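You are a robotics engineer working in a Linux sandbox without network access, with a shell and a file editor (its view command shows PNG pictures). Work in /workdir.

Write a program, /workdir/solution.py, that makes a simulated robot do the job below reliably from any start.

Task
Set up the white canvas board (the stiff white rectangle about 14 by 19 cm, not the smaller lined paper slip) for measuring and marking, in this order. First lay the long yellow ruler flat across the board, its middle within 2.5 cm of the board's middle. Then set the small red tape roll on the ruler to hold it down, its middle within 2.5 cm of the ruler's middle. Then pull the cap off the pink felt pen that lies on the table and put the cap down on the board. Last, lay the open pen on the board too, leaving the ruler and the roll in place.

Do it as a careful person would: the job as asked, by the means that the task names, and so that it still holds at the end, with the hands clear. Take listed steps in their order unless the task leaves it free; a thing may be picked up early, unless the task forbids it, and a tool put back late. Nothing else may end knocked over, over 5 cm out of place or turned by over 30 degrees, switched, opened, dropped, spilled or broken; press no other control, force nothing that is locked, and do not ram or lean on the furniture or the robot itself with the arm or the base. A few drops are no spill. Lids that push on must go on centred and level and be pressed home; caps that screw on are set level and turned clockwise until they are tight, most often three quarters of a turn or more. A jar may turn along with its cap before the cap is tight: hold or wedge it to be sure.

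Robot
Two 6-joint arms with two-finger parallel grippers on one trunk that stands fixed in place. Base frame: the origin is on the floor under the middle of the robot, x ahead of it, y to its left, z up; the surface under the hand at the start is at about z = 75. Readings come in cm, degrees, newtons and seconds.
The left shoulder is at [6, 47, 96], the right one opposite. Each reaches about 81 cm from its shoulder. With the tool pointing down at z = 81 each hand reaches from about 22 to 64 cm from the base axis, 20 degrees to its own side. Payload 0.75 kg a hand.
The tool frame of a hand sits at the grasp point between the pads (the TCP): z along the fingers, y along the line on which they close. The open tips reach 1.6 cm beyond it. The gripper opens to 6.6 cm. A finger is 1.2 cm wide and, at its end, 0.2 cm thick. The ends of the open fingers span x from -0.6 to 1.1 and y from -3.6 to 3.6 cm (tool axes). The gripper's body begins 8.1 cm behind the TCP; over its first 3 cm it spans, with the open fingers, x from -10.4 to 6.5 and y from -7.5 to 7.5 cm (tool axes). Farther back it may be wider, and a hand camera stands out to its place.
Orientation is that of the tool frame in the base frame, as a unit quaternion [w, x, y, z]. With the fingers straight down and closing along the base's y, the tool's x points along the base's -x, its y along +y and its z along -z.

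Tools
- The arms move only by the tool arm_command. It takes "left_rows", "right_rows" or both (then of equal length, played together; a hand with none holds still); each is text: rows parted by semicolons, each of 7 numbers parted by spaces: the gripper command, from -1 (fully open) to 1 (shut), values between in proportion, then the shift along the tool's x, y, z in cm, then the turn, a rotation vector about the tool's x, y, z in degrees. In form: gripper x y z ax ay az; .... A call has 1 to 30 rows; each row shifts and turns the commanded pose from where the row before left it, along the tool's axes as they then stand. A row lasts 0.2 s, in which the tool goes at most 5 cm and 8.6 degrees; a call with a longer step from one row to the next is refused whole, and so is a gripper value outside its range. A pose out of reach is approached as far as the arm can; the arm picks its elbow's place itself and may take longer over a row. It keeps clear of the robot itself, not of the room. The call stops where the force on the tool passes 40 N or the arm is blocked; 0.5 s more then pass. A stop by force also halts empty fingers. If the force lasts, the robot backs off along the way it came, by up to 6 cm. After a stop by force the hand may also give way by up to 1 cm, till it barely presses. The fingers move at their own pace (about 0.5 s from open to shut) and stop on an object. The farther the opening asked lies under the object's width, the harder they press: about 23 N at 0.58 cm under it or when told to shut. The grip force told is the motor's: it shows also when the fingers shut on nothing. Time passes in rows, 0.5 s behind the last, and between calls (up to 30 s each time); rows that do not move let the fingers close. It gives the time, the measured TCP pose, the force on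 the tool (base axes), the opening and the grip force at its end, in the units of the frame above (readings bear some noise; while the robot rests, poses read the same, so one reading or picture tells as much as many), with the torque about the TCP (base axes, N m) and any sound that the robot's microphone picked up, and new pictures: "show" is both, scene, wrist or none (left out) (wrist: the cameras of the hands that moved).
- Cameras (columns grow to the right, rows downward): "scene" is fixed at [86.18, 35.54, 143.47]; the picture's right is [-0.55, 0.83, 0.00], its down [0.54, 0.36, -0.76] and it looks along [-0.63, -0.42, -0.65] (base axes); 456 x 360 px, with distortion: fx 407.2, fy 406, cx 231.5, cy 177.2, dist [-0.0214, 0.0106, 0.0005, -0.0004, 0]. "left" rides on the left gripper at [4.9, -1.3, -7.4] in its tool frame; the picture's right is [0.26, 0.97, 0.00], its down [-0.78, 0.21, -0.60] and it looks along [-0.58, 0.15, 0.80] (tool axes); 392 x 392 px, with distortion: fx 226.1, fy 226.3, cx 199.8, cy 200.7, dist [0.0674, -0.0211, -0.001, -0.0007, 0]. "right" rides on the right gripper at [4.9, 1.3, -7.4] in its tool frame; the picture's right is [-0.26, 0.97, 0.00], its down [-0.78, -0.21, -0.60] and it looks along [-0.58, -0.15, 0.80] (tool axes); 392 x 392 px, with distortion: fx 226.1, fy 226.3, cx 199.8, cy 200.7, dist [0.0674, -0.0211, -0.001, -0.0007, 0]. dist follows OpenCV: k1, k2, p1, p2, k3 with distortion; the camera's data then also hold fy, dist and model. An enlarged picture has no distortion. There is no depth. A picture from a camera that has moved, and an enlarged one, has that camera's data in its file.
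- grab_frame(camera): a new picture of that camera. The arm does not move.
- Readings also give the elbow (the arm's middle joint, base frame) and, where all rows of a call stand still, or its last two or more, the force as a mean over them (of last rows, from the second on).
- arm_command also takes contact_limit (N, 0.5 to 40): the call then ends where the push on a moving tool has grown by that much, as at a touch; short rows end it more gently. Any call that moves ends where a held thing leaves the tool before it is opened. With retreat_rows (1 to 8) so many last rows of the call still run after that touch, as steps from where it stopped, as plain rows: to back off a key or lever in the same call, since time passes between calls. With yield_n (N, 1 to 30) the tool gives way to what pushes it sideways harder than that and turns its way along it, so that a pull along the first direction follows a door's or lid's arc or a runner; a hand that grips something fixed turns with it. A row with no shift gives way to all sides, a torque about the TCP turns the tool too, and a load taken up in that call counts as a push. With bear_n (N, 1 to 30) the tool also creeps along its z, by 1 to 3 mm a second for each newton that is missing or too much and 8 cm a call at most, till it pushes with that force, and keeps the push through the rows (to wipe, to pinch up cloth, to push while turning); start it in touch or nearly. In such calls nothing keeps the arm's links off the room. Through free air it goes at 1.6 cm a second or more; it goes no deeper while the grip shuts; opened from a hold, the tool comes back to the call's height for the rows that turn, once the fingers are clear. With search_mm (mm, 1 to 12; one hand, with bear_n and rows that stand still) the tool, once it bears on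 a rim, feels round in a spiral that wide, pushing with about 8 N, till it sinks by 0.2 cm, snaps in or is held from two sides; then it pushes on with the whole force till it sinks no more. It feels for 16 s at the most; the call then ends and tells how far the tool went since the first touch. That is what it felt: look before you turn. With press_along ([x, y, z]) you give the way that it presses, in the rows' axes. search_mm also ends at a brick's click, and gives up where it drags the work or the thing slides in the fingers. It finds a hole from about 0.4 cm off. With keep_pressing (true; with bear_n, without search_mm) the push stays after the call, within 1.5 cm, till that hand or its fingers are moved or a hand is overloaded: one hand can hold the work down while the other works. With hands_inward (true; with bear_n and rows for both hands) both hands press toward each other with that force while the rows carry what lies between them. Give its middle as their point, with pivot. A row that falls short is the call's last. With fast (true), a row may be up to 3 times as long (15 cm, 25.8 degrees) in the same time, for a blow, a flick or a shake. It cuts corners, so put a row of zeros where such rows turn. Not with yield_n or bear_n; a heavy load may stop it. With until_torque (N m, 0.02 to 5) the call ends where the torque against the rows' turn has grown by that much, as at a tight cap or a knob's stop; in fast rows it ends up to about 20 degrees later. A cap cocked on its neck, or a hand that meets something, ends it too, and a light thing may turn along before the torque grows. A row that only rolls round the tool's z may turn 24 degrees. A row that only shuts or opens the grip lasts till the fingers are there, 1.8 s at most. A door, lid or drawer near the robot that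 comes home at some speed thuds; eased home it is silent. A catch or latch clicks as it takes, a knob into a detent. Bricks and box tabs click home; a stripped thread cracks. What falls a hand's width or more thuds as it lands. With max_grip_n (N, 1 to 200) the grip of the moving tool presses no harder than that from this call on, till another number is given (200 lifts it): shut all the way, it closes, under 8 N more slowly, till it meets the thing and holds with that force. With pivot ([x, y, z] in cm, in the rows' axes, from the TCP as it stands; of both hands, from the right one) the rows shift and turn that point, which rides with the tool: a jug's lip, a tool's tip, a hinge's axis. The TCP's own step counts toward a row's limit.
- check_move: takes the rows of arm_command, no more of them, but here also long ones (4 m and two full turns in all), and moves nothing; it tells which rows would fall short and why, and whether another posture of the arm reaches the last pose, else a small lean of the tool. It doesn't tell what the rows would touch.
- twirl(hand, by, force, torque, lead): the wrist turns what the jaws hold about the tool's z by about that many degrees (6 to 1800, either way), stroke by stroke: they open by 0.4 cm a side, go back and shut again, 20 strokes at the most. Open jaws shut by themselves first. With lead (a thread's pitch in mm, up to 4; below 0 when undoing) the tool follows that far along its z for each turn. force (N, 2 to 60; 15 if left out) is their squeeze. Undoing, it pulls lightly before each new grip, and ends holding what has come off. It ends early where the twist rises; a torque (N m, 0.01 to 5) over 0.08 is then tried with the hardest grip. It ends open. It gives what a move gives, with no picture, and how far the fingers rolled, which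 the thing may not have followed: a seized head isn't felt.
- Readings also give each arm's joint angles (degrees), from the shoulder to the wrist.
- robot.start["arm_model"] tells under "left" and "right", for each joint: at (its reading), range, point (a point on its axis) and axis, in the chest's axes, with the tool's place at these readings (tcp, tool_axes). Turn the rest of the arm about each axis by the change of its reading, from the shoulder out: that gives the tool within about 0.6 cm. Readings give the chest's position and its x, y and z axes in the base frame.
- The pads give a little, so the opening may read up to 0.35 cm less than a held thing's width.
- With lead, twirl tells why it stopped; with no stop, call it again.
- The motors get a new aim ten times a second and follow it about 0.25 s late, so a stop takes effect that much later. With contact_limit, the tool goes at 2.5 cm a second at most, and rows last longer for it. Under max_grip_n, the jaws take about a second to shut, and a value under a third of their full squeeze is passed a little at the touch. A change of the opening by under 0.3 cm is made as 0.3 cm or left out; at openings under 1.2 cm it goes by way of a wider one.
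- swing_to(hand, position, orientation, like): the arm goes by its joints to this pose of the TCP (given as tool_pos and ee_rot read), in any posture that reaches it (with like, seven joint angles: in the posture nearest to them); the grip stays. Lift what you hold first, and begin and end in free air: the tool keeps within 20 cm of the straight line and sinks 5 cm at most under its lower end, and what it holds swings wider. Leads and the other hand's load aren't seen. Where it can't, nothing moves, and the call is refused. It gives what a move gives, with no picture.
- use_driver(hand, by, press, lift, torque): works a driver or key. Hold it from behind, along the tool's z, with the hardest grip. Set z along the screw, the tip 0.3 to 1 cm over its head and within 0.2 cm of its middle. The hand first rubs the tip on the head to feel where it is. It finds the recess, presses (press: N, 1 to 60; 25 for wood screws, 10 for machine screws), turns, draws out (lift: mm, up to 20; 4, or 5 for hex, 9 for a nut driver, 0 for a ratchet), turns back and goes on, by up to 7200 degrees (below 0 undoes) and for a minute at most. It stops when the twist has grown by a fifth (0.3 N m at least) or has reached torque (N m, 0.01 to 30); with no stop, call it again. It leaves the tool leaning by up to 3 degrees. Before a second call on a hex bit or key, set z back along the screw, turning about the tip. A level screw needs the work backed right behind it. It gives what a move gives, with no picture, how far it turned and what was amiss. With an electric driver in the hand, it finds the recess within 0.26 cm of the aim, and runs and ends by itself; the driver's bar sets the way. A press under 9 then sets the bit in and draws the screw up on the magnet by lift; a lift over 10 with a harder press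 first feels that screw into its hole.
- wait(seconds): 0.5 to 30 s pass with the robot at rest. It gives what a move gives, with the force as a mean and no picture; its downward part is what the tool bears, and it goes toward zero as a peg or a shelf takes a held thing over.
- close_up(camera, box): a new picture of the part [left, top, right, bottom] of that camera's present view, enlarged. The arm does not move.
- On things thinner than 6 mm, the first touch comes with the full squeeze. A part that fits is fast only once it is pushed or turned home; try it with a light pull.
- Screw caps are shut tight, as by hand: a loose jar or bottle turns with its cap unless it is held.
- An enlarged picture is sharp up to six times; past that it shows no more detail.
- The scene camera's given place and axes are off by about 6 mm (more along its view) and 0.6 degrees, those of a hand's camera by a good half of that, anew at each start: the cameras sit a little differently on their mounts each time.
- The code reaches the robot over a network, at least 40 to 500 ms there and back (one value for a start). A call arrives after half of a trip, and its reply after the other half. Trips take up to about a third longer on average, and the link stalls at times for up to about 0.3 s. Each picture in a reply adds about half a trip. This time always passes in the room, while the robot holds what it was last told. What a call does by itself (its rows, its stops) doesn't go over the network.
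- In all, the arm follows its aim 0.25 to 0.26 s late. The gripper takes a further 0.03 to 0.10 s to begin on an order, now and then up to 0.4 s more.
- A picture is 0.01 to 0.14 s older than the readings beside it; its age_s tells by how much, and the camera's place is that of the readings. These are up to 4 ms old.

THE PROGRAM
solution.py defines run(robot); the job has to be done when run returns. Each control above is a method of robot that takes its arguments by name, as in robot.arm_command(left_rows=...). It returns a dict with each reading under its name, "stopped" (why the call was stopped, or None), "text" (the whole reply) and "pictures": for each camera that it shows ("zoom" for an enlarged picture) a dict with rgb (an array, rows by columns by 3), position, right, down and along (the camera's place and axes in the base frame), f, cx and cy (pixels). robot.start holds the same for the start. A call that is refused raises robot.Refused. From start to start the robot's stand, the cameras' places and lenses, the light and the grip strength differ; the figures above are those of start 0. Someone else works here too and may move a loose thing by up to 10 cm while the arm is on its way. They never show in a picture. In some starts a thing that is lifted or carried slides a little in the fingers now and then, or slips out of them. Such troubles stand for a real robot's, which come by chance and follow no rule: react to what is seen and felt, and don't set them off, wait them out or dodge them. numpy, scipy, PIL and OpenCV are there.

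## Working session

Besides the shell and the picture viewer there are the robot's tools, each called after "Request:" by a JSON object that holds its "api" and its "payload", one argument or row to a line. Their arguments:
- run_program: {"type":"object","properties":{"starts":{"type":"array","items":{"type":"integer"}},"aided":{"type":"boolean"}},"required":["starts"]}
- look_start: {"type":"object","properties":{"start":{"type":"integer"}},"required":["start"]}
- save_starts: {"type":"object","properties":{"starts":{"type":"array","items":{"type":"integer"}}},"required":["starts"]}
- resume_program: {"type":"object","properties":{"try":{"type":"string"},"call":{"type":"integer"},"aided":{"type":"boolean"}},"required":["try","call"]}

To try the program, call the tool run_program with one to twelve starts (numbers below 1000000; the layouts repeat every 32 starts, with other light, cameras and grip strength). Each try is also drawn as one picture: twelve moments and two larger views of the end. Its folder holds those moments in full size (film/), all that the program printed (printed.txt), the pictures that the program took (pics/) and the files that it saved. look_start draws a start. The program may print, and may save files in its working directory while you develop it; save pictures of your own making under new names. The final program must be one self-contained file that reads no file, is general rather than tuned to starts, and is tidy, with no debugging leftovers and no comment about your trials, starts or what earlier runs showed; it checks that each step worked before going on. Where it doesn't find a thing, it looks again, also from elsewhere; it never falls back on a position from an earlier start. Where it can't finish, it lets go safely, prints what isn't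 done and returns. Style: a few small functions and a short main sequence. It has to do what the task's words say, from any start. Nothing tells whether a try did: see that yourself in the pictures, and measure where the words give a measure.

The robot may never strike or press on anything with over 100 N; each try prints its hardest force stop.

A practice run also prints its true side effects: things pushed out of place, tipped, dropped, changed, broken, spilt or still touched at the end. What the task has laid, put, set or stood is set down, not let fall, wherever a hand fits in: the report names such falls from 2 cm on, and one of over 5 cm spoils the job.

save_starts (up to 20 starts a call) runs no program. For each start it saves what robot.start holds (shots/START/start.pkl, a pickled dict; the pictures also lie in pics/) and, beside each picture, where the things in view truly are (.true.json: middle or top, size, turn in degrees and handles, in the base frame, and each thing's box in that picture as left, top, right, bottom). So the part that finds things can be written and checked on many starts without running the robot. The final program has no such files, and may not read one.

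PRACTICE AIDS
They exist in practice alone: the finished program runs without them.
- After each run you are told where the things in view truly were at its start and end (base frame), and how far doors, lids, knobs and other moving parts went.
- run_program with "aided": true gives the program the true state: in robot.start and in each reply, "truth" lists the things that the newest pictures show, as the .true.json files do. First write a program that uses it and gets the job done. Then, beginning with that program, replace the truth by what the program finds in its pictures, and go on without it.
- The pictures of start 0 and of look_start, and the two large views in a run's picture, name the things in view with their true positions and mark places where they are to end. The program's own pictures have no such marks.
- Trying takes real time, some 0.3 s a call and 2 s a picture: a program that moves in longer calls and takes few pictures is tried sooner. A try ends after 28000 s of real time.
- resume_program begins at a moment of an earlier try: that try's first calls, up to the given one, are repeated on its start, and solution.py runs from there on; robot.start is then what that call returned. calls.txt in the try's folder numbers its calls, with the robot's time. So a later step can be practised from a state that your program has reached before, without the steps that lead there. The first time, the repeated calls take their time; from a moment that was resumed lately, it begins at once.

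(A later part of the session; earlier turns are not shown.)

```bash
cd /workdir && ls dev && wc -l dev/p*.py && cat dev/build.sh && cat dev/p1_base.py dev/p2_things.py
```

```text
__pycache__
build.sh
data.py
ends.py
geo.py
hooks.py
kin.py
lagfit.py
last.sh
lib0.py
m0.png
m1.png
mont.py
old
old_p3.py
p1_base.py
p2_things.py
p3_arm.py
p4_desk.py
p5_job.py
reg.py
replay.py
sc0.png
sc1.png
show.py
t.png
t1.py
t_body.py
t_det.py
t_fing.py
t_place.py
t_plan.py
t_plat.py
t_reg.py
tile.py
x1.py
x2.py
  250 dev/p1_base.py
  121 dev/p2_things.py
  210 dev/p3_arm.py
  121 dev/p4_desk.py
  371 dev/p5_job.py
 1073 total
cd /workdir/dev; cat p1_base.py p2_things.py p3_arm.py p4_desk.py p5_job.py "$@" > ../solution.py; python3 -c "import ast;ast.parse(open('../solution.py').read())"
"""Set up the canvas board: ruler across it, tape roll on the ruler, then pen cap and open pen on it.

The arms' readings are off by centimetres and degrees, so everything is done in the scene camera's
frame: its close-ups give a map of the table's grain, and a hand finds its true pose by fitting its
own camera's picture to that map. Lengths are in cm and angles in degrees; a hand's place is the
point between its fingertips.
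"""
import copy
from collections import namedtuple
from contextlib import suppress
from functools import partial
from itertools import product

import cv2
import numpy as np
from scipy.spatial.transform import Rotation

TABLE = 75.0
TIP = 1.6                 # the fingertips lie this far beyond the TCP
WIDE = 6.6                # the full opening
UP = np.array([0.0, 0.0, 1.0])
HIGH, CARRY = 12.0, 3.5   # the fingertips' height over the table on the way, empty and with a thing
GAP = 1.1                 # the room between a thing and each finger on the way down
CAP_AT, PULL = 5.9, 8.0   # the cap's middle from the shut pen's, and how far it is pulled
ROUNDS = 20               # how often the table is looked over and the next step tried


class Trouble(Exception):
    """A step did not go as planned."""


# ---------------------------------------------------------------- geometry

def wrap(angle):
    return (angle + 180.0) % 360.0 - 180.0


def heading(yaw):
    return np.array([np.cos(np.radians(yaw)), np.sin(np.radians(yaw))])


def bearing(vector):
    return np.degrees(np.arctan2(vector[1], vector[0]))


def about_z(angle):
    c, s = heading(angle)
    return np.array([[c, -s, 0], [s, c, 0], [0, 0, 1]])


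def about_y(angle):
    c, s = heading(angle)
    return np.array([[c, 0, s], [0, 1, 0], [-s, 0, c]])


def turned(vector):
    return Rotation.from_rotvec(vector, degrees=True).as_matrix()


def turn_of(axes):
    return Rotation.from_matrix(axes).as_rotvec(degrees=True)


def attitude(yaw, lean):
    """Tool axes with the hand's camera looking along yaw and the fingers leaning that way by lean."""
    return about_z(yaw) @ about_y(180.0 - lean)


def yaw_of(axes):
    return bearing(axes[:, 1]) - 90.0


def blur(image, sigma):
    return cv2.GaussianBlur(image, (0, 0), sigma)


def widen(mask, size):
    return cv2.dilate(mask.astype(np.uint8), cv2.getStructuringElement(cv2.MORPH_ELLIPSE, (size, size))) > 0


def grid(corner, shape, step):
    """The places (rows by columns by 2) of the cells of a top view."""
    return np.asarray(corner) + step * np.moveaxis(np.indices(shape), 0, -1)


class View:
    """A picture with its camera."""

    def __init__(self, picture):
        self.rgb = picture["rgb"].astype(np.float32)
        self.place = np.array(picture["position"], float)
        self.axes = turned(turn_of(np.array([picture[k] for k in ("right", "down", "along")]).T))
        self.focus = np.array([picture["f"], picture.get("fy", picture["f"])])
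        self.middle = np.array([picture["cx"], picture["cy"]])

    def moved(self, shift, turn):
        view = copy.copy(self)
        view.place, view.axes = self.place + shift, turned(turn) @ self.axes
        return view

    def pixels(self, points):
        local = (points - self.place) @ self.axes
        return self.middle + self.focus * local[..., :2] / np.maximum(local[..., 2:], 1e-3)

    def sample(self, image, points):
        """The image's values at these points (rows by columns by 3); NaN outside the picture."""
        at = np.clip(self.pixels(points), -9, 9999).astype(np.float32)
        return cv2.remap(image, at, None, cv2.INTER_LINEAR, borderValue=[np.nan] * 4)

    def top(self, image, cells, height):
        return self.sample(image, np.dstack([cells, np.full(cells.shape[:2], height)]))

    def without_dark(self, image, margin, enclosed=True):
        """The image with NaN on the dark arms and floor and, if asked, on dark shapes within the picture."""
        dark = np.pad(self.rgb.max(2) < 90, 1, constant_values=True)
        if not enclosed:
            shapes = cv2.connectedComponents(dark.astype(np.uint8))[1]
            dark = shapes == shapes[0, 0]
        return np.where(widen(dark[1:-1, 1:-1], margin), np.float32("nan"), image)


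def merged(layers):
    """The mean of top views, each where it has values."""
    count = np.isfinite(layers).sum(0)
    return np.where(count, np.nansum(layers, 0) / np.maximum(count, 1), np.nan).astype(np.float32)


# ---------------------------------------------------------------- where a hand's camera truly is

class GrainMap:
    """The table's grain as the scene camera sees it from above."""
    STEP, CORNER, SHAPE = 0.1, np.array([10.0, -60.0]), (700, 1200)

    def __init__(self):
        self.slopes = np.zeros(self.SHAPE + (2,), np.float32)
        self.weight = np.zeros(self.SHAPE, np.float32)

    def grain(self, view, first, shape):
        """Brightness slopes of the bare table, of even strength, and where they count."""
        light = view.without_dark(blur(np.log(view.rgb.mean(2) + 8), 0.8), 7)
        cells = grid(self.CORNER + self.STEP * np.array(first), 2 * np.array(shape), self.STEP / 2)
        top = view.top(light, cells, TABLE)
        top[np.linalg.norm(cells - view.place[:2], axis=2) > 2.2 * (view.place[2] - TABLE)] = np.nan
        slopes = np.dstack(np.gradient(blur(np.nan_to_num(top), 2.2)[::2, ::2], self.STEP))
        edges = np.isnan(top[::2, ::2]) | (np.linalg.norm(slopes, axis=2) > 0.33)
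        valid = (~widen(edges, 7)).astype(np.float32)
        slopes *= valid[..., None]
        slopes -= blur(slopes, 6) * (valid / (blur(valid, 6) + 1e-4))[..., None]
        strength = np.sqrt(blur((slopes ** 2).sum(2), 15) / (blur(valid, 15) + 1e-4)) + 0.01
        return np.clip(slopes / strength[..., None], -3, 3), valid

    def add(self, view):
        slopes, valid = self.grain(view, (0, 0), self.SHAPE)
        self.slopes += (slopes - self.slopes) * (valid / np.maximum(self.weight + valid, 1))[..., None]
        self.weight += valid

    def window(self, view):
        """The first cell and the size of the square of the map that a hand's camera sees."""
        height = view.place[2] - TABLE
        middle = view.place[:2] + 0.7 * height * view.axes[:2, 2] / max(-view.axes[2, 2], 0.7)
        size = int(np.clip(2.6 * height, 24, 44) / self.STEP)
        first = np.clip((middle - self.CORNER) / self.STEP - size / 2, 0, np.array(self.SHAPE) - size)
        return first.astype(int), size

    @staticmethod
    def drift(view, spots, moves):
        """How far table spots would be misplaced for each camera move (shift and turn)."""
        rays = np.c_[spots, np.full(len(spots), TABLE)] - view.place
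        rays = np.einsum("mij,nj->mni", turned(moves[:, 3:]), rays)
        places = view.place + moves[:, :3]
        reach = (TABLE - places[:, 2:]) / np.minimum(rays[..., 2], -1e-3)
        return places[:, None, :2] + rays[..., :2] * reach[..., None] - spots

    def search(self, view, skip, reach, turn, rise):
        """The view moved to the best of many trial poses, by matching patches of grain."""
        (i, j), size = self.window(view)
        r, patch, cell = int(reach / self.STEP / skip), 30 // skip, self.STEP * skip
        pad = r * skip
        known = np.pad(self.slopes, ((pad, pad), (pad, pad), (0, 0)))[i:i + size + 2 * pad, j:j + size + 2 * pad]
        seen, valid = self.grain(view, (i, j), (size, size))
        seen, known = (np.ascontiguousarray(blur(a, 0.6 * skip)[::skip, ::skip]) for a in (seen, known))
        spots, scores = [], []
        for a, b in product(range(0, len(seen) - patch + 1, patch), repeat=2):
            cells = np.argwhere(valid[::skip, ::skip][a:a + patch, b:b + patch])
            if len(cells) > patch * patch / 4:
                spots.append(self.CORNER + self.STEP * np.array([i, j]) + cell * (cells.mean(0) + (a, b)))
                scores.append(cv2.matchTemplate(known[a:a + patch + 2 * r, b:b + patch + 2 * r],
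                                                seen[a:a + patch, b:b + patch], cv2.TM_CCORR))
        if len(spots) < 4:
            return view
        moves = np.random.default_rng(0).normal(size=(2500, 6)) * [0, 0, rise, turn, turn, turn]
        drift = self.drift(view, np.array(spots), moves)
        moves[:, :2] = -drift.mean(1)
        drift = np.clip(np.rint((drift + moves[:, None, :2]) / cell).astype(int), -r, r) + r
        shifted = np.lib.stride_tricks.sliding_window_view(
            np.pad(scores, ((0, 0), (r, r), (r, r))), (2 * r + 1, 2 * r + 1), (1, 2))
        total = sum(shifted[k, drift[:, k, 0], drift[:, k, 1]] for k in range(len(spots)))
        best, a, b = np.unravel_index(total.argmax(), total.shape)
        return view.moved(moves[best, :3] + [(a - r) * cell, (b - r) * cell, 0], moves[best, 3:])

    def polish(self, view, sigma):
        """One least-squares step: the moved view, its likeness to the map and its pose's covariance."""
        (i, j), size = self.window(view)
        seen, valid = self.grain(view, (i, j), (size, size))
        both = ~widen(valid * self.weight[i:i + size, j:j + size] == 0, 3)
        cells = 2 * np.argwhere(both[::2, ::2])
        if len(cells) < 500:
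            return view, 0.0, None
        at = tuple(cells.T)
        seen, known = blur(seen, sigma), blur(self.slopes[i:i + size, j:j + size], sigma)
        flow = self.drift(view, self.CORNER + self.STEP * (cells + (i, j)), 0.01 * np.eye(6)) / 0.01
        a, b = (np.einsum("dnc,mnd->mnc", [g[at] for g in np.gradient(image, self.STEP, axis=(0, 1))],
                          flow).reshape(6, -1) for image in (seen, known))
        seen, known = seen[at].ravel(), known[at].ravel()
        firmness = (a @ b.T + b @ a.T) / 2 + 0.08 * (a @ a.T + b @ b.T)
        if np.linalg.eigvalsh(firmness)[0] <= 0:
            return view, 0.0, None
        move = np.linalg.solve(firmness, (a + b) @ (seen - known) / 2)
        likeness = seen @ known / np.sqrt((seen @ seen) * (known @ known))
        return view.moved(move[:3], move[3:]), likeness, 6 * np.var(seen - known) * np.linalg.inv(firmness)

    def locate(self, view, doubt):
        """The view at its best pose, its likeness to the map and the pose's covariance. Doubt (cm) sets the search."""
        if doubt > 1:
            view = self.search(view, 2, doubt, 3.5, 0.7)
        view = self.search(view, 1, 1.2, 1.2, 0.3)
        for sigma in (1.5, 1.5, 1.5, 0.7, 0.7, 0.7):
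            view, likeness, spread = self.polish(view, sigma)
        return view, likeness, spread


def finger_offset(view, opening):
    """How far the fingertips lie from where the view (in tool axes) puts them, and the fit's score."""
    outline = np.array([[1.05, 0.3, 0.0], [0.5, 0.0, TIP], [-0.5, 0.0, TIP], [-0.6, 0.0, 0.2]]) + [0, opening / 2, 0]
    edges, outward = [], []
    for finger in (outline, outline * [1, -1, 1]):
        for a, b in zip(finger, finger[1:]):
            normal = np.cross(b - a, a - view.place)
            normal *= np.sign(normal @ (a - finger.mean(0))) / np.linalg.norm(normal)
            edges += list(np.linspace(a, b, 8)[1:-1])
            outward += [normal] * 6
    light, offset = np.log(view.rgb.max(2) + 30), np.zeros(3)
    for step, gap in ((0.1, 0.15), (0.025, 0.05)):
        trials = offset + step * np.array(list(product(range(-12, 13), repeat=3)))
        outer, inner = (view.sample(blur(light, 8 * gap), trials[:, None] + edges + side * gap * np.array(outward))
                        for side in (1, -1))
        scores = np.clip(np.nan_to_num(outer - inner), -1.2, 1.2).mean(1)
        offset = trials[scores > scores.max() - 0.01].mean(0)
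    return offset, scores.max()


# ---------------------------------------------------------------- finding things

def paleness(rgb):
    return np.minimum(rgb.min(2) / (rgb.max(2) + 1), 0.72) / 0.2


def redness(rgb):
    return (rgb[..., 0] + rgb[..., 2] - 2 * rgb[..., 1]) / (rgb.max(2) + 1) / 0.12


def yellowness(rgb):
    return -redness(rgb)


def pinkness(rgb):
    red, green, blue = np.moveaxis(rgb / (rgb.max(2, keepdims=True) + 1), 2, 0)
    return np.clip(np.minimum(red - green, 2 * (blue - green) + 0.04), 0, None) / 0.05


def blush(rgb):
    return np.minimum((rgb[..., 0] - rgb[..., 1]) / (rgb.max(2) + 1), 0.2) / 0.05


# level: the height of the outline that is matched; colours: measures that rise by 1 or more at its edge;
# depth: the fingertips' height over what bears the thing, as it is gripped
Kind = namedtuple("Kind", "name length width height level colours depth")
BOARD = Kind("board", 18.0, 13.0, 0.4, 0.4, (paleness,), 0.0)
RULER = Kind("ruler", 31.2, 3.4, 0.3, 0.3, (yellowness, paleness), 0.0)
ROLL = Kind("roll", 4.1, 4.1, 1.5, 1.5, (redness,), 0.35)
PEN = Kind("pen", 15.0, 0.95, 1.0, 0.5, (paleness, blush), 0.1)
CAP = Kind("cap", 3.4, 1.05, 1.1, 0.55, (pinkness,), 0.1)


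class Spot(namedtuple("Spot", "xy yaw floor")):
    """Where a thing lies: its middle, the direction of its length and the height of what bears it."""

    def point(self, along, across=0.0):
        return self.xy + np.multiply.outer(along, heading(self.yaw)) + np.multiply.outer(across, heading(self.yaw + 90))

    def local(self, xy):
        return (xy - self.xy) @ about_z(self.yaw)[:2, :2]

    def footprint(self, kind):
        return self.point(*outline(kind)[0].T)

    def gap(self, kind, xy):
        """How far these places lie outside a thing of this kind that lies here (below 0: inside)."""
        if kind is ROLL:
            return np.linalg.norm(xy - self.xy, axis=-1) - kind.width / 2
        out = np.abs(self.local(xy)) - (kind.length / 2, kind.width / 2)
        return np.linalg.norm(np.maximum(out, 0), axis=-1) + np.minimum(out.max(-1), 0)


ANYWHERE = Spot(np.array([40.0, -4.0]), 0.0, TABLE)
IN_SIGHT, CLEAR = 0.5, 0.65    # a thing counts as seen with so much of its outline in sight, and so much of that clear


def outline(kind):
    """Points on a thing's edges and their outward directions, in its own axes."""
    if kind is ROLL:
        around = heading(np.arange(0, 360, 20)).T
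        return np.r_[around * kind.width / 2, around * kind.width * 0.35], np.r_[around, -around]
    points, normals = [], []
    for side in (1, -1):
        along = np.linspace(-0.46, 0.46, 16 if kind.length > 5 else 6) * kind.length
        across = np.linspace(-0.25, 0.25, 8 if kind.width > 5 else 3) * kind.width
        points += [(a, side * kind.width / 2) for a in along] + [(side * kind.length / 2, a) for a in across]
        normals += [(0, side)] * len(along) + [(side, 0)] * len(across)
    return np.array(points), np.array(normals, float)


def edge_probes(kind, spot, eye, gap):
    """Offsets from a thing's middle to just inside and just outside its outline, as seen from eye.

    They come in twos: a thin thing has to stand out against what lies on both its sides.
    """
    points, normals = (a @ about_z(-spot.yaw)[:2, :2] for a in outline(kind))
    slant = ((eye[:2] - spot.xy - points) * normals).sum(1) / (eye[2] - spot.floor)
    flank = np.minimum(np.maximum(slant * kind.level, -slant * (kind.height - kind.level)), 1.5 * kind.height)
    if kind is ROLL:
        flank[len(flank) // 2:] = 0
    inward = min(gap, 0.3 if kind is ROLL else 0.35 * kind.width)
    probes = np.array([points - normals * inward, points + normals * (gap + flank)[:, None]])
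    paired = outline(kind)[1][:, 1:] * (kind.width < 2) != 0
    return np.stack([probes, np.where(paired, np.roll(probes, len(points) // 2, 1), probes)], 2)


def match(kind, cameras, guess, reach, swing, step):
    """The best fit of a thing's outline within reach (cm) and swing (degrees) of the guess.

    Cameras holds a list of views for each camera. Returns the spot, the share of the outline in
    sight that shows an edge, and the share in sight, summed over the cameras.
    """
    gap = max(2 * step, 0.3)
    r, pad = int(reach / step), int((np.hypot(kind.length, kind.width) / 2 + gap + 1.5 * kind.height) / step) + 2
    cells = grid(guess.xy - step * (r + pad), (2 * (r + pad) + 1,) * 2, step)
    turn = np.degrees(2.5 * step / kind.length)
    count = 0 if kind is ROLL else int(swing / turn)
    yaws = guess.yaw + turn * np.arange(-count, count + 1)
    edge, sight = np.zeros((2, len(yaws), 2 * r + 1, 2 * r + 1), np.float32)
    for views in cameras:
        tops = [merged([view.top(view.without_dark(blur(colour(view.rgb), 0.7), 3, False), cells, guess.floor + kind.level)
                        for view in views]) for colour in kind.colours]
        windows = np.lib.stride_tricks.sliding_window_view(np.array(tops), (2 * r + 1, 2 * r + 1), (1, 2))
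        for k, yaw in enumerate(yaws):
            probes = np.rint(edge_probes(kind, guess._replace(yaw=yaw), views[0].place, gap) / step).astype(int) + pad
            for pairs in zip(*probes):
                inner, outer = (np.maximum(windows[:, a, b], windows[:, c, d]) for (a, b), (c, d) in pairs)
                rise = np.clip((inner - outer).max(0), -1, 1)
                sight[k] += (rise == rise) / probes.shape[1]
                edge[k] += cv2.patchNaNs(rise, 0) / probes.shape[1]
    offside = np.linalg.norm(cells[pad:-pad, pad:-pad] - guess.xy, axis=2) / reach
    score = edge - 0.4 * sight - 2 * np.maximum(IN_SIGHT - sight, 0) - 0.06 * offside
    best = np.unravel_index(score.argmax(), score.shape)
    plateau = np.argwhere(score > score[best] - 0.08 * sight[best] - 1e-6)
    plateau = plateau[np.abs(plateau - best).max(1) <= 10]
    k, a, b = np.average(plateau, 0, score[tuple(plateau.T)] - score[best] + 0.08 * sight[best] + 1e-5)
    spot = Spot(guess.xy + step * (np.array([a, b]) - r), np.interp(k, range(len(yaws)), yaws), guess.floor)
    return spot, edge[best] / max(sight[best], 1e-6), sight[best]
```

```bash
cd /workdir && cat dev/p3_arm.py dev/p4_desk.py
```

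```text
# ---------------------------------------------------------------- moving

def shadow(eye, place):
    """How much of the table a hand at this place hides from a camera at eye."""
    rays = np.array(list(product(range(20, 61, 4), range(-40, 33, 4), [TABLE]))) - eye
    rays /= np.linalg.norm(rays, axis=1, keepdims=True)
    return sum((np.linalg.norm(np.cross(rays, place + up * UP - eye), axis=1) < 8).sum() for up in (0, 10, 20))


class Arm:
    """One arm, moved in the scene camera's frame in spite of its joints' friction and offsets."""

    def __init__(self, robot, side, grain):
        self.robot, self.side, self.grain = robot, side, grain
        model = robot.start["arm_model"][side]
        joints = np.array([model["point"][k] for k in (1, 3, 5)] + [model["tcp"]])
        self.shoulder = joints[0] + robot.start["chest position"]
        self.upper, self.fore, self.hand = np.linalg.norm(np.diff(joints, axis=0), axis=1) + [0, 0, TIP]
        self.take_in(robot.start)
        self.aim = self.read                          # the pose last commanded
        self.way = np.zeros(6)                        # the side of its friction band on which each joint stands
        self.sag = np.zeros(6)                        # how far each joint trails its command, friction apart
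        self.opening = WIDE                           # the opening last commanded
        self.fixes = []                               # (joint angles, error of the readings, its covariance)
        self.fingers, self.fingers_score = np.zeros(3), 0.0
        eye = View(robot.start["pictures"][side])
        self.mount = (eye.place - self.read[0]) @ self.read[1], self.read[1].T @ eye.axes
        self.rest = min((np.array([x, 0.98 * self.shoulder[1], 114.0]) for x in (33, 20, 46)),
                        key=partial(shadow, robot.start["pictures"]["scene"]["position"]))

    def take_in(self, reply):
        axes = Rotation.from_quat(np.roll(reply[f"{self.side}_ee_rot"], -1)).as_matrix()
        self.read = np.array(reply[f"{self.side}_tool_pos"]) + TIP * axes[:, 2], axes
        self.width, self.push = reply[f"{self.side}_grip_width"], reply[f"{self.side}_ft_force"][2]

    def pose_at(self, q):
        upper = about_z(q[0]) @ about_y(q[1])
        fore = upper @ about_y(q[2])
        axes = fore @ about_z(q[3]) @ about_y(q[4]) @ about_z(q[5])
        return self.shoulder + self.upper * upper[:, 2] + self.fore * fore[:, 2] + self.hand * axes[:, 2], axes

    def joints_at(self, place, axes):
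        wrist = place - self.hand * axes[:, 2] - self.shoulder
        elbow = np.arccos(np.clip((wrist @ wrist - self.upper ** 2 - self.fore ** 2) / (2 * self.upper * self.fore), -1, 1))
        shoulder = bearing([wrist[2], np.hypot(*wrist[:2])]) - bearing(
            [self.upper + self.fore * np.cos(elbow), self.fore * np.sin(elbow)])
        rest = (about_z(bearing(wrist)) @ about_y(shoulder + np.degrees(elbow))).T @ axes
        return np.array([bearing(wrist), shoulder, np.degrees(elbow), bearing(rest[:, 2]),
                         np.degrees(np.arccos(np.clip(rest[2, 2], -1, 1))), bearing([-rest[2, 0], rest[2, 1]])])

    def strain(self, place, axes):
        """How near a pose is to the arm's limits: 0 at ease, infinite out of reach."""
        q = self.joints_at(place, axes)
        slack = np.array([q[1] - 70, 55 - q[2], q[2] - 145, abs(q[3]) - 70, 30 - q[4], q[4] - 100, abs(q[5]) - 120])
        slack = np.maximum(slack / [8, 25, 15, 45, 17, 20, 40], 0)
        return (slack ** 2).sum() + (q[5] / 400) ** 2 if slack.max() < 1 else np.inf

    def error_causes(self, q):
        """How offsets of the joints, the hand's mount and the scene camera show in the hand's pose."""
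        place, axes = self.pose_at(q)
        moves = [np.r_[p - place, turn_of(a @ axes.T)] for p, a in map(self.pose_at, q + np.eye(6))]
        tilts = [np.r_[np.radians(np.cross(e, place - [40, 0, TABLE])), e] for e in np.eye(3)]
        return np.array([2 * m for m in moves] + tilts + list(np.eye(6)[:3]) + list(0.4 * np.c_[axes.T, np.zeros((3, 3))])).T

    def error_at(self, q):
        """The shift and turn from the readings to the truth, from the fixes so far."""
        if not self.fixes:
            return np.zeros(6)
        angles, errors, spreads = zip(*self.fixes[-20:])
        angles = np.array(angles + (q,))
        causes = np.vstack([self.error_causes(a) for a in angles])
        apart = (((angles[:, None] - angles) / [15, 15, 15, 40, 40, 40]) ** 2).sum(2)
        joint = causes @ causes.T + np.kron(np.exp(-apart / 2), np.diag([0.2] * 3 + [0.6] * 3) ** 2)
        for k, spread in enumerate(spreads):
            joint[6 * k:6 * k + 6, 6 * k:6 * k + 6] += spread + np.diag([0.04] * 3 + [0.2] * 3) ** 2 * (len(spreads) - k)
        return joint[-6:, :-6] @ np.linalg.solve(joint[:-6, :-6], np.ravel(errors))

    def pose(self):
        """The fingertips' true place and axes."""
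        error = self.error_at(self.joints_at(*self.read))
        axes = turned(error[3:]) @ self.read[1]
        return self.read[0] + error[:3] + axes @ self.fingers, axes

    def reading_for(self, place, axes):
        reading = place, axes
        for _ in range(2):
            error = self.error_at(self.joints_at(*reading))
            reading = place - axes @ self.fingers - error[:3], turned(-error[3:]) @ axes
        return reading

    def look(self):
        """Take a picture and fix the hand's true pose from it, if it can be; gives the view."""
        raw = View(self.robot.close_up(camera=self.side, box=[56, 0, 344, 288])["pictures"]["zoom"])
        axes = raw.axes @ self.mount[1].T
        place = raw.place - axes @ self.mount[0]
        if self.width > WIDE - 0.1:
            local = raw.moved(self.mount[0] + TIP * UP - raw.place, turn_of(axes.T))
            offset, score = finger_offset(local, self.width)
            if score > self.fingers_score:
                self.fingers, self.fingers_score = offset, score
        q = self.joints_at(place, axes)
        error = self.error_at(q)
        view = raw.moved(error[:3] + (turned(error[3:]) - np.eye(3)) @ (raw.place - place), error[3:])
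        fits = [self.grain.locate(view, 1)] if self.fixes else []
        if not fits or fits[0][1] < 0.45:
            fits.append(self.grain.locate(view, 4.5))
        best, likeness, spread = max(fits, key=lambda fit: fit[1])
        if likeness < 0.35 + 0.04 * np.linalg.norm(best.place - view.place) * bool(self.fixes):
            return view
        view, spread = best, spread * max(1, 0.5 / likeness) ** 6
        turn = view.axes @ raw.axes.T
        lever = turn @ (place - raw.place)
        carry = np.eye(6)
        carry[:3, 3:] = np.radians(np.cross(np.eye(3), lever)).T
        self.fixes.append((q, np.r_[view.place + lever - place, turn_of(turn)], carry @ spread @ carry.T))
        return view

    def rows(self, poses):
        """Rows that lead the commanded pose through these poses."""
        rows, (place, axes) = [], self.aim
        for next_place, next_axes in poses:
            shift = (next_place - TIP * next_axes[:, 2] - place + TIP * axes[:, 2]) @ axes
            row = np.r_[1 - 2 * self.opening / WIDE, shift, turn_of(axes.T @ next_axes)]
            rows.append(" ".join(f"{value:.4f}" for value in row))
            place, axes = next_place, next_axes
        return rows

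    def send(self, rows):
        """Run rows; raises Trouble if the call is stopped or falls short."""
        reply = self.robot.arm_command(**{f"{self.side}_rows": "; ".join(rows)})
        self.take_in(reply)
        if reply["stopped"] or "out of reach" in reply["text"]:
            self.aim, self.way, self.sag = self.read, np.zeros(6), np.zeros(6)
            raise Trouble(f"the {self.side} hand {reply['stopped'] or 'fell short'}")

    def play(self, poses):
        """Command these poses, one a row."""
        for first in range(0, len(poses), 30):
            part = poses[first:first + 30]
            self.send(self.rows(part))
            self.aim = part[-1]

    def line(self, start, end, pace):
        """Poses from start to end, eased in and out, turning the way the wrist can."""
        yaws, rests = [], []
        for place, axes in (start, end):
            waist = self.joints_at(place, axes)[0]
            yaws.append(waist + wrap(yaw_of(axes) - waist))
            rests.append(about_z(-yaws[-1]) @ axes)
        step, turn, tilt = end[0] - start[0], yaws[1] - yaws[0], turn_of(rests[1] @ rests[0].T)
        count = 2 + int(1.5 * max(np.linalg.norm(step), (abs(turn) + np.linalg.norm(tilt)) / 2.5) / pace)
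        return [(start[0] + s * step, about_z(yaws[0] + s * turn) @ turned(s * tilt) @ rests[0])
                for s in (1 - np.cos(np.linspace(0, np.pi, count + 1)[1:])) / 2]

    def move(self, place, axes, pace=2.5, free=True):
        """Go straight to this true pose, by at most pace (cm) a row, leading each joint by its friction."""
        last, poses = self.joints_at(*self.read), []
        for reading in self.line(self.read, self.reading_for(place, axes), pace):
            q = self.joints_at(*reading)
            self.way, last = np.clip(self.way + wrap(q - last) / 0.1, -1, 1), q
            band = [0.15, 0.8 + 0.3 * np.sin(np.radians(q[1])) ** 2, 0.35, 0.15, 0.2, 0.12]
            poses.append(self.pose_at(q + self.sag + band * self.way))
        self.play(poses + poses[-1:])
        if free:
            self.sag += 0.6 * np.clip(wrap(last - self.joints_at(*self.read)), -1.5, 1.5)

    def shift(self, step, pace=1.0, free=True):
        place, axes = self.pose()
        self.move(place + step, axes, pace, free)

    def lower(self, place, axes):
        """Come down on this true pose and rest there without pressing; gives the height that is left."""
        for _ in range(3):
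            self.move(place + 0.8 * UP, axes, 1.0)
            if np.linalg.norm((self.pose()[0] - place)[:2]) < 0.35:
                break
        self.move(place, axes, 0.4, free=False)
        for _ in range(3):
            left = self.pose()[0][2] - place[2]
            if left < 0.05 or self.push > 11:
                break
            self.play([(self.aim[0] - min(left + 0.05, 0.25) * UP, self.aim[1])] * 2)
        self.way = np.zeros(6)
        self.play([self.pose_at(self.joints_at(*self.read) + self.sag)] * 2)
        return self.pose()[0][2] - place[2]

    def set_opening(self, *openings):
        """Command these openings, one a row, and give the fingers time."""
        self.opening = openings[-1]
        self.send([f"{1 - 2 * width / WIDE:.4f} 0 0 0 0 0 0" for width in openings + openings[-1:] * 2])

    def park(self):
        """Rise, go out of the scene camera's way and open."""
        place = self.pose()[0]
        if place[2] < TABLE + HIGH - 2:
            self.shift((TABLE + HIGH - place[2]) * UP, 1.5, free=False)
        if np.linalg.norm(place - self.rest) > 5:
            self.move(self.rest, attitude(0, 0))
        if self.opening < WIDE:
            self.set_opening(WIDE)

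    def can_follow(self, *poses):
        """Whether the way through these true poses is within the arm's limits and clear of the robot itself."""
        stops = [self.read] + [self.reading_for(place - [0.6, 0, 0.6], axes) for place, axes in poses]
        route = [pose for start, end in zip(stops, stops[1:]) for pose in self.line(start, end, 20)]
        if min(self.joints_at(*pose)[4] for pose in route) < 11:
            return False
        rows = self.rows(route[::-(len(route) // 31 + 1)][::-1])
        return "every row is in reach" in self.robot.check_move(**{f"{self.side}_rows": "; ".join(rows)})["text"]


# ---------------------------------------------------------------- what lies where

class Desk:
    """The two arms and the things on the table, as last seen."""
    STEP = 0.25
    CELLS = grid((12.0, -52.0), (232, 400), STEP)

    def __init__(self, robot):
        self.robot, self.grain = robot, GrainMap()
        self.left, self.right = self.arms = [Arm(robot, side, self.grain) for side in ("left", "right")]
        self.eye = View(robot.start["pictures"]["scene"])
        self.spots, self.hints = {}, {}               # where things lie, and where to look first for lost ones
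        self.edges = self.clutter = None
        self.held = {}                                # for each arm that holds a thing: its kind and the grip

    def scene_views(self, places, most):
        """Close-ups of the scene camera that cover these places on the table."""
        size = np.array(self.eye.rgb.shape[1::-1])
        pixels = self.eye.pixels(np.c_[places, np.full(len(places), TABLE)])
        box = np.rint(size * np.clip((np.ptp(pixels, axis=0) / size).max() + 0.04, 0.2, 0.385))
        corners = np.array(list(product(*np.linspace(0, size - box, 40).astype(int).T)))
        inside = ((pixels > corners[:, None] + 2) & (pixels < corners[:, None] + box - 2)).all(2)
        views = []
        while len(views) < most and inside.sum(1).max() > 0.01 * len(places):
            counts = inside.sum(1)
            ties = np.flatnonzero(counts == counts.max())
            best = ties[np.linalg.norm(corners[ties] - corners[ties].mean(0), axis=1).argmin()]
            part = [int(value) for value in np.r_[corners[best], corners[best] + box]]
            views.append(View(self.robot.close_up(camera="scene", box=part)["pictures"]["zoom"]))
            inside &= ~inside[best]
        return views

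    def views_of(self, kind, spot):
        return self.scene_views(np.vstack([spot.footprint(kind) + shift for shift in product((-2, 2), repeat=2)]), 2)

    def support(self, xy, kind):
        """The height of what bears a thing of this kind with its middle at this place."""
        bases = {BOARD: (), RULER: (BOARD,)}.get(kind, (BOARD, RULER))
        return max([TABLE] + [self.spots[base].floor + base.height for base in bases
                              if base in self.spots and self.spots[base].gap(base, xy) < 0])

    def find(self, kind, cameras, guess, reach, swing):
        """Look for a thing around a guess and note where it lies; tells whether it was seen."""
        cameras = [views for views in cameras if views]
        spot = match(kind, cameras, guess, reach, swing, 0.25)[0]
        spot = spot._replace(floor=self.support(spot.xy, kind))
        spot, edge, sight = match(kind, cameras, spot, 1.2, min(swing, 60 / kind.length), 0.08)
        if edge > CLEAR and sight > IN_SIGHT:
            self.spots[kind] = spot
        return edge > CLEAR and sight > IN_SIGHT

    def whereabouts(self, kind):
        """Guesses and reaches for a thing. Many things are pale and thin, so the pen is sought by its cap."""
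        guesses = [(self.hints[kind], 12)] if kind in self.hints else []
        if kind is not PEN:
            return guesses + [(ANYWHERE, 42)]
        return guesses + [(self.spots[other], 8) for other in (CAP, BOARD) if other in self.spots]

    def survey(self):
        """With the arms out of the way, find the things in sight and map whatever else lies about."""
        views = self.scene_views(self.CELLS[24:216:8, 16:368:8].reshape(-1, 2), 8)
        for view in views:
            self.grain.add(view)
        self.hints, self.spots = {**self.hints, **self.spots}, {}
        for kind in (BOARD, RULER, ROLL, CAP, PEN):
            for guess, reach in self.whereabouts(kind):
                spot = match(kind, [views], guess, reach, 90, 0.25)[0]
                self.hints.setdefault(kind, spot)
                if self.find(kind, [self.views_of(kind, spot)], spot, 1.5, 20):
                    break
        tops = [view.top(view.without_dark(blur(np.log(view.rgb[..., 1] + 20), 1.5), 3), self.CELLS, TABLE)
                for view in views]
        slope = merged([np.hypot(*np.gradient(top, self.STEP)) for top in tops])
        self.edges = (slope > 0.4) | widen(~widen(np.isfinite(slope), 7), 7)
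        self.map_clutter()

    def map_clutter(self):
        """Note the distance from each cell to the nearest edge that is no part of the known things."""
        for kind, spot in self.spots.items():
            self.edges &= spot.gap(kind, self.CELLS) > 0.9 + kind.height
        self.clutter = self.STEP * cv2.distanceTransform((~self.edges).astype(np.uint8), cv2.DIST_L2, 3)

    def seek(self, kind):
        """Look for a thing with the hands' cameras, where it is likely, then all over; tells if it was seen."""
        places = [guess.xy for guess, _ in self.whereabouts(kind)]
        for xy in places + [np.array([x, y]) for y in (-32, -12, 10, 30) for x in (28, 46)]:
            arm = self.left if xy[1] > 0 else self.right
            pose = min(((np.r_[xy - 0.3 * lean * heading(0), TABLE + 16], attitude(0, lean)) for lean in (0, 15, 30)),
                       key=lambda pose: arm.strain(*pose))
            if arm.strain(*pose) < np.inf and arm.can_follow(pose):
                arm.move(*pose)
                view = arm.look()
                arm.park()
                if self.find(kind, [[view]], ANYWHERE._replace(xy=xy), 20, 90):
                    self.map_clutter()
                    return True
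        return False

    def check(self, kind, arm):
        """Look at a thing again from where this hand is; gives how far it lies from where it was thought."""
        guess = self.spots[kind]
        cameras = [[arm.look()], self.views_of(kind, guess)]
        if not self.find(kind, cameras, guess, 4, 10 if kind.length > 10 else 0):
            raise Trouble(f"the {kind.name} is not where it was")
        return np.linalg.norm(self.spots[kind].xy - guess.xy)

    def joined_to(self, kind):
        """What comes along with a thing: the pen and its cap while the cap is on."""
        if kind not in (PEN, CAP) or PEN not in self.spots or CAP not in self.spots:
            return ()
        along, across = np.abs(self.spots[PEN].local(self.spots[CAP].xy))
        return (PEN, CAP) if abs(along - CAP_AT) < 1.4 and across < 0.7 else ()

    def room(self, places, level, *ignored):
        """The least distance from these places to anything that may stand higher than level."""
        cells = np.clip(np.rint((places - self.CELLS[0, 0]) / self.STEP), 0, np.array(self.clutter.shape) - 1)
        gaps = [spot.gap(kind, places).min() for kind, spot in self.spots.items()
                if kind not in ignored and spot.floor + kind.height > level + 0.05]
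        return min(gaps + [self.clutter[tuple(cells.astype(int).T)].min() + 0.3])
```

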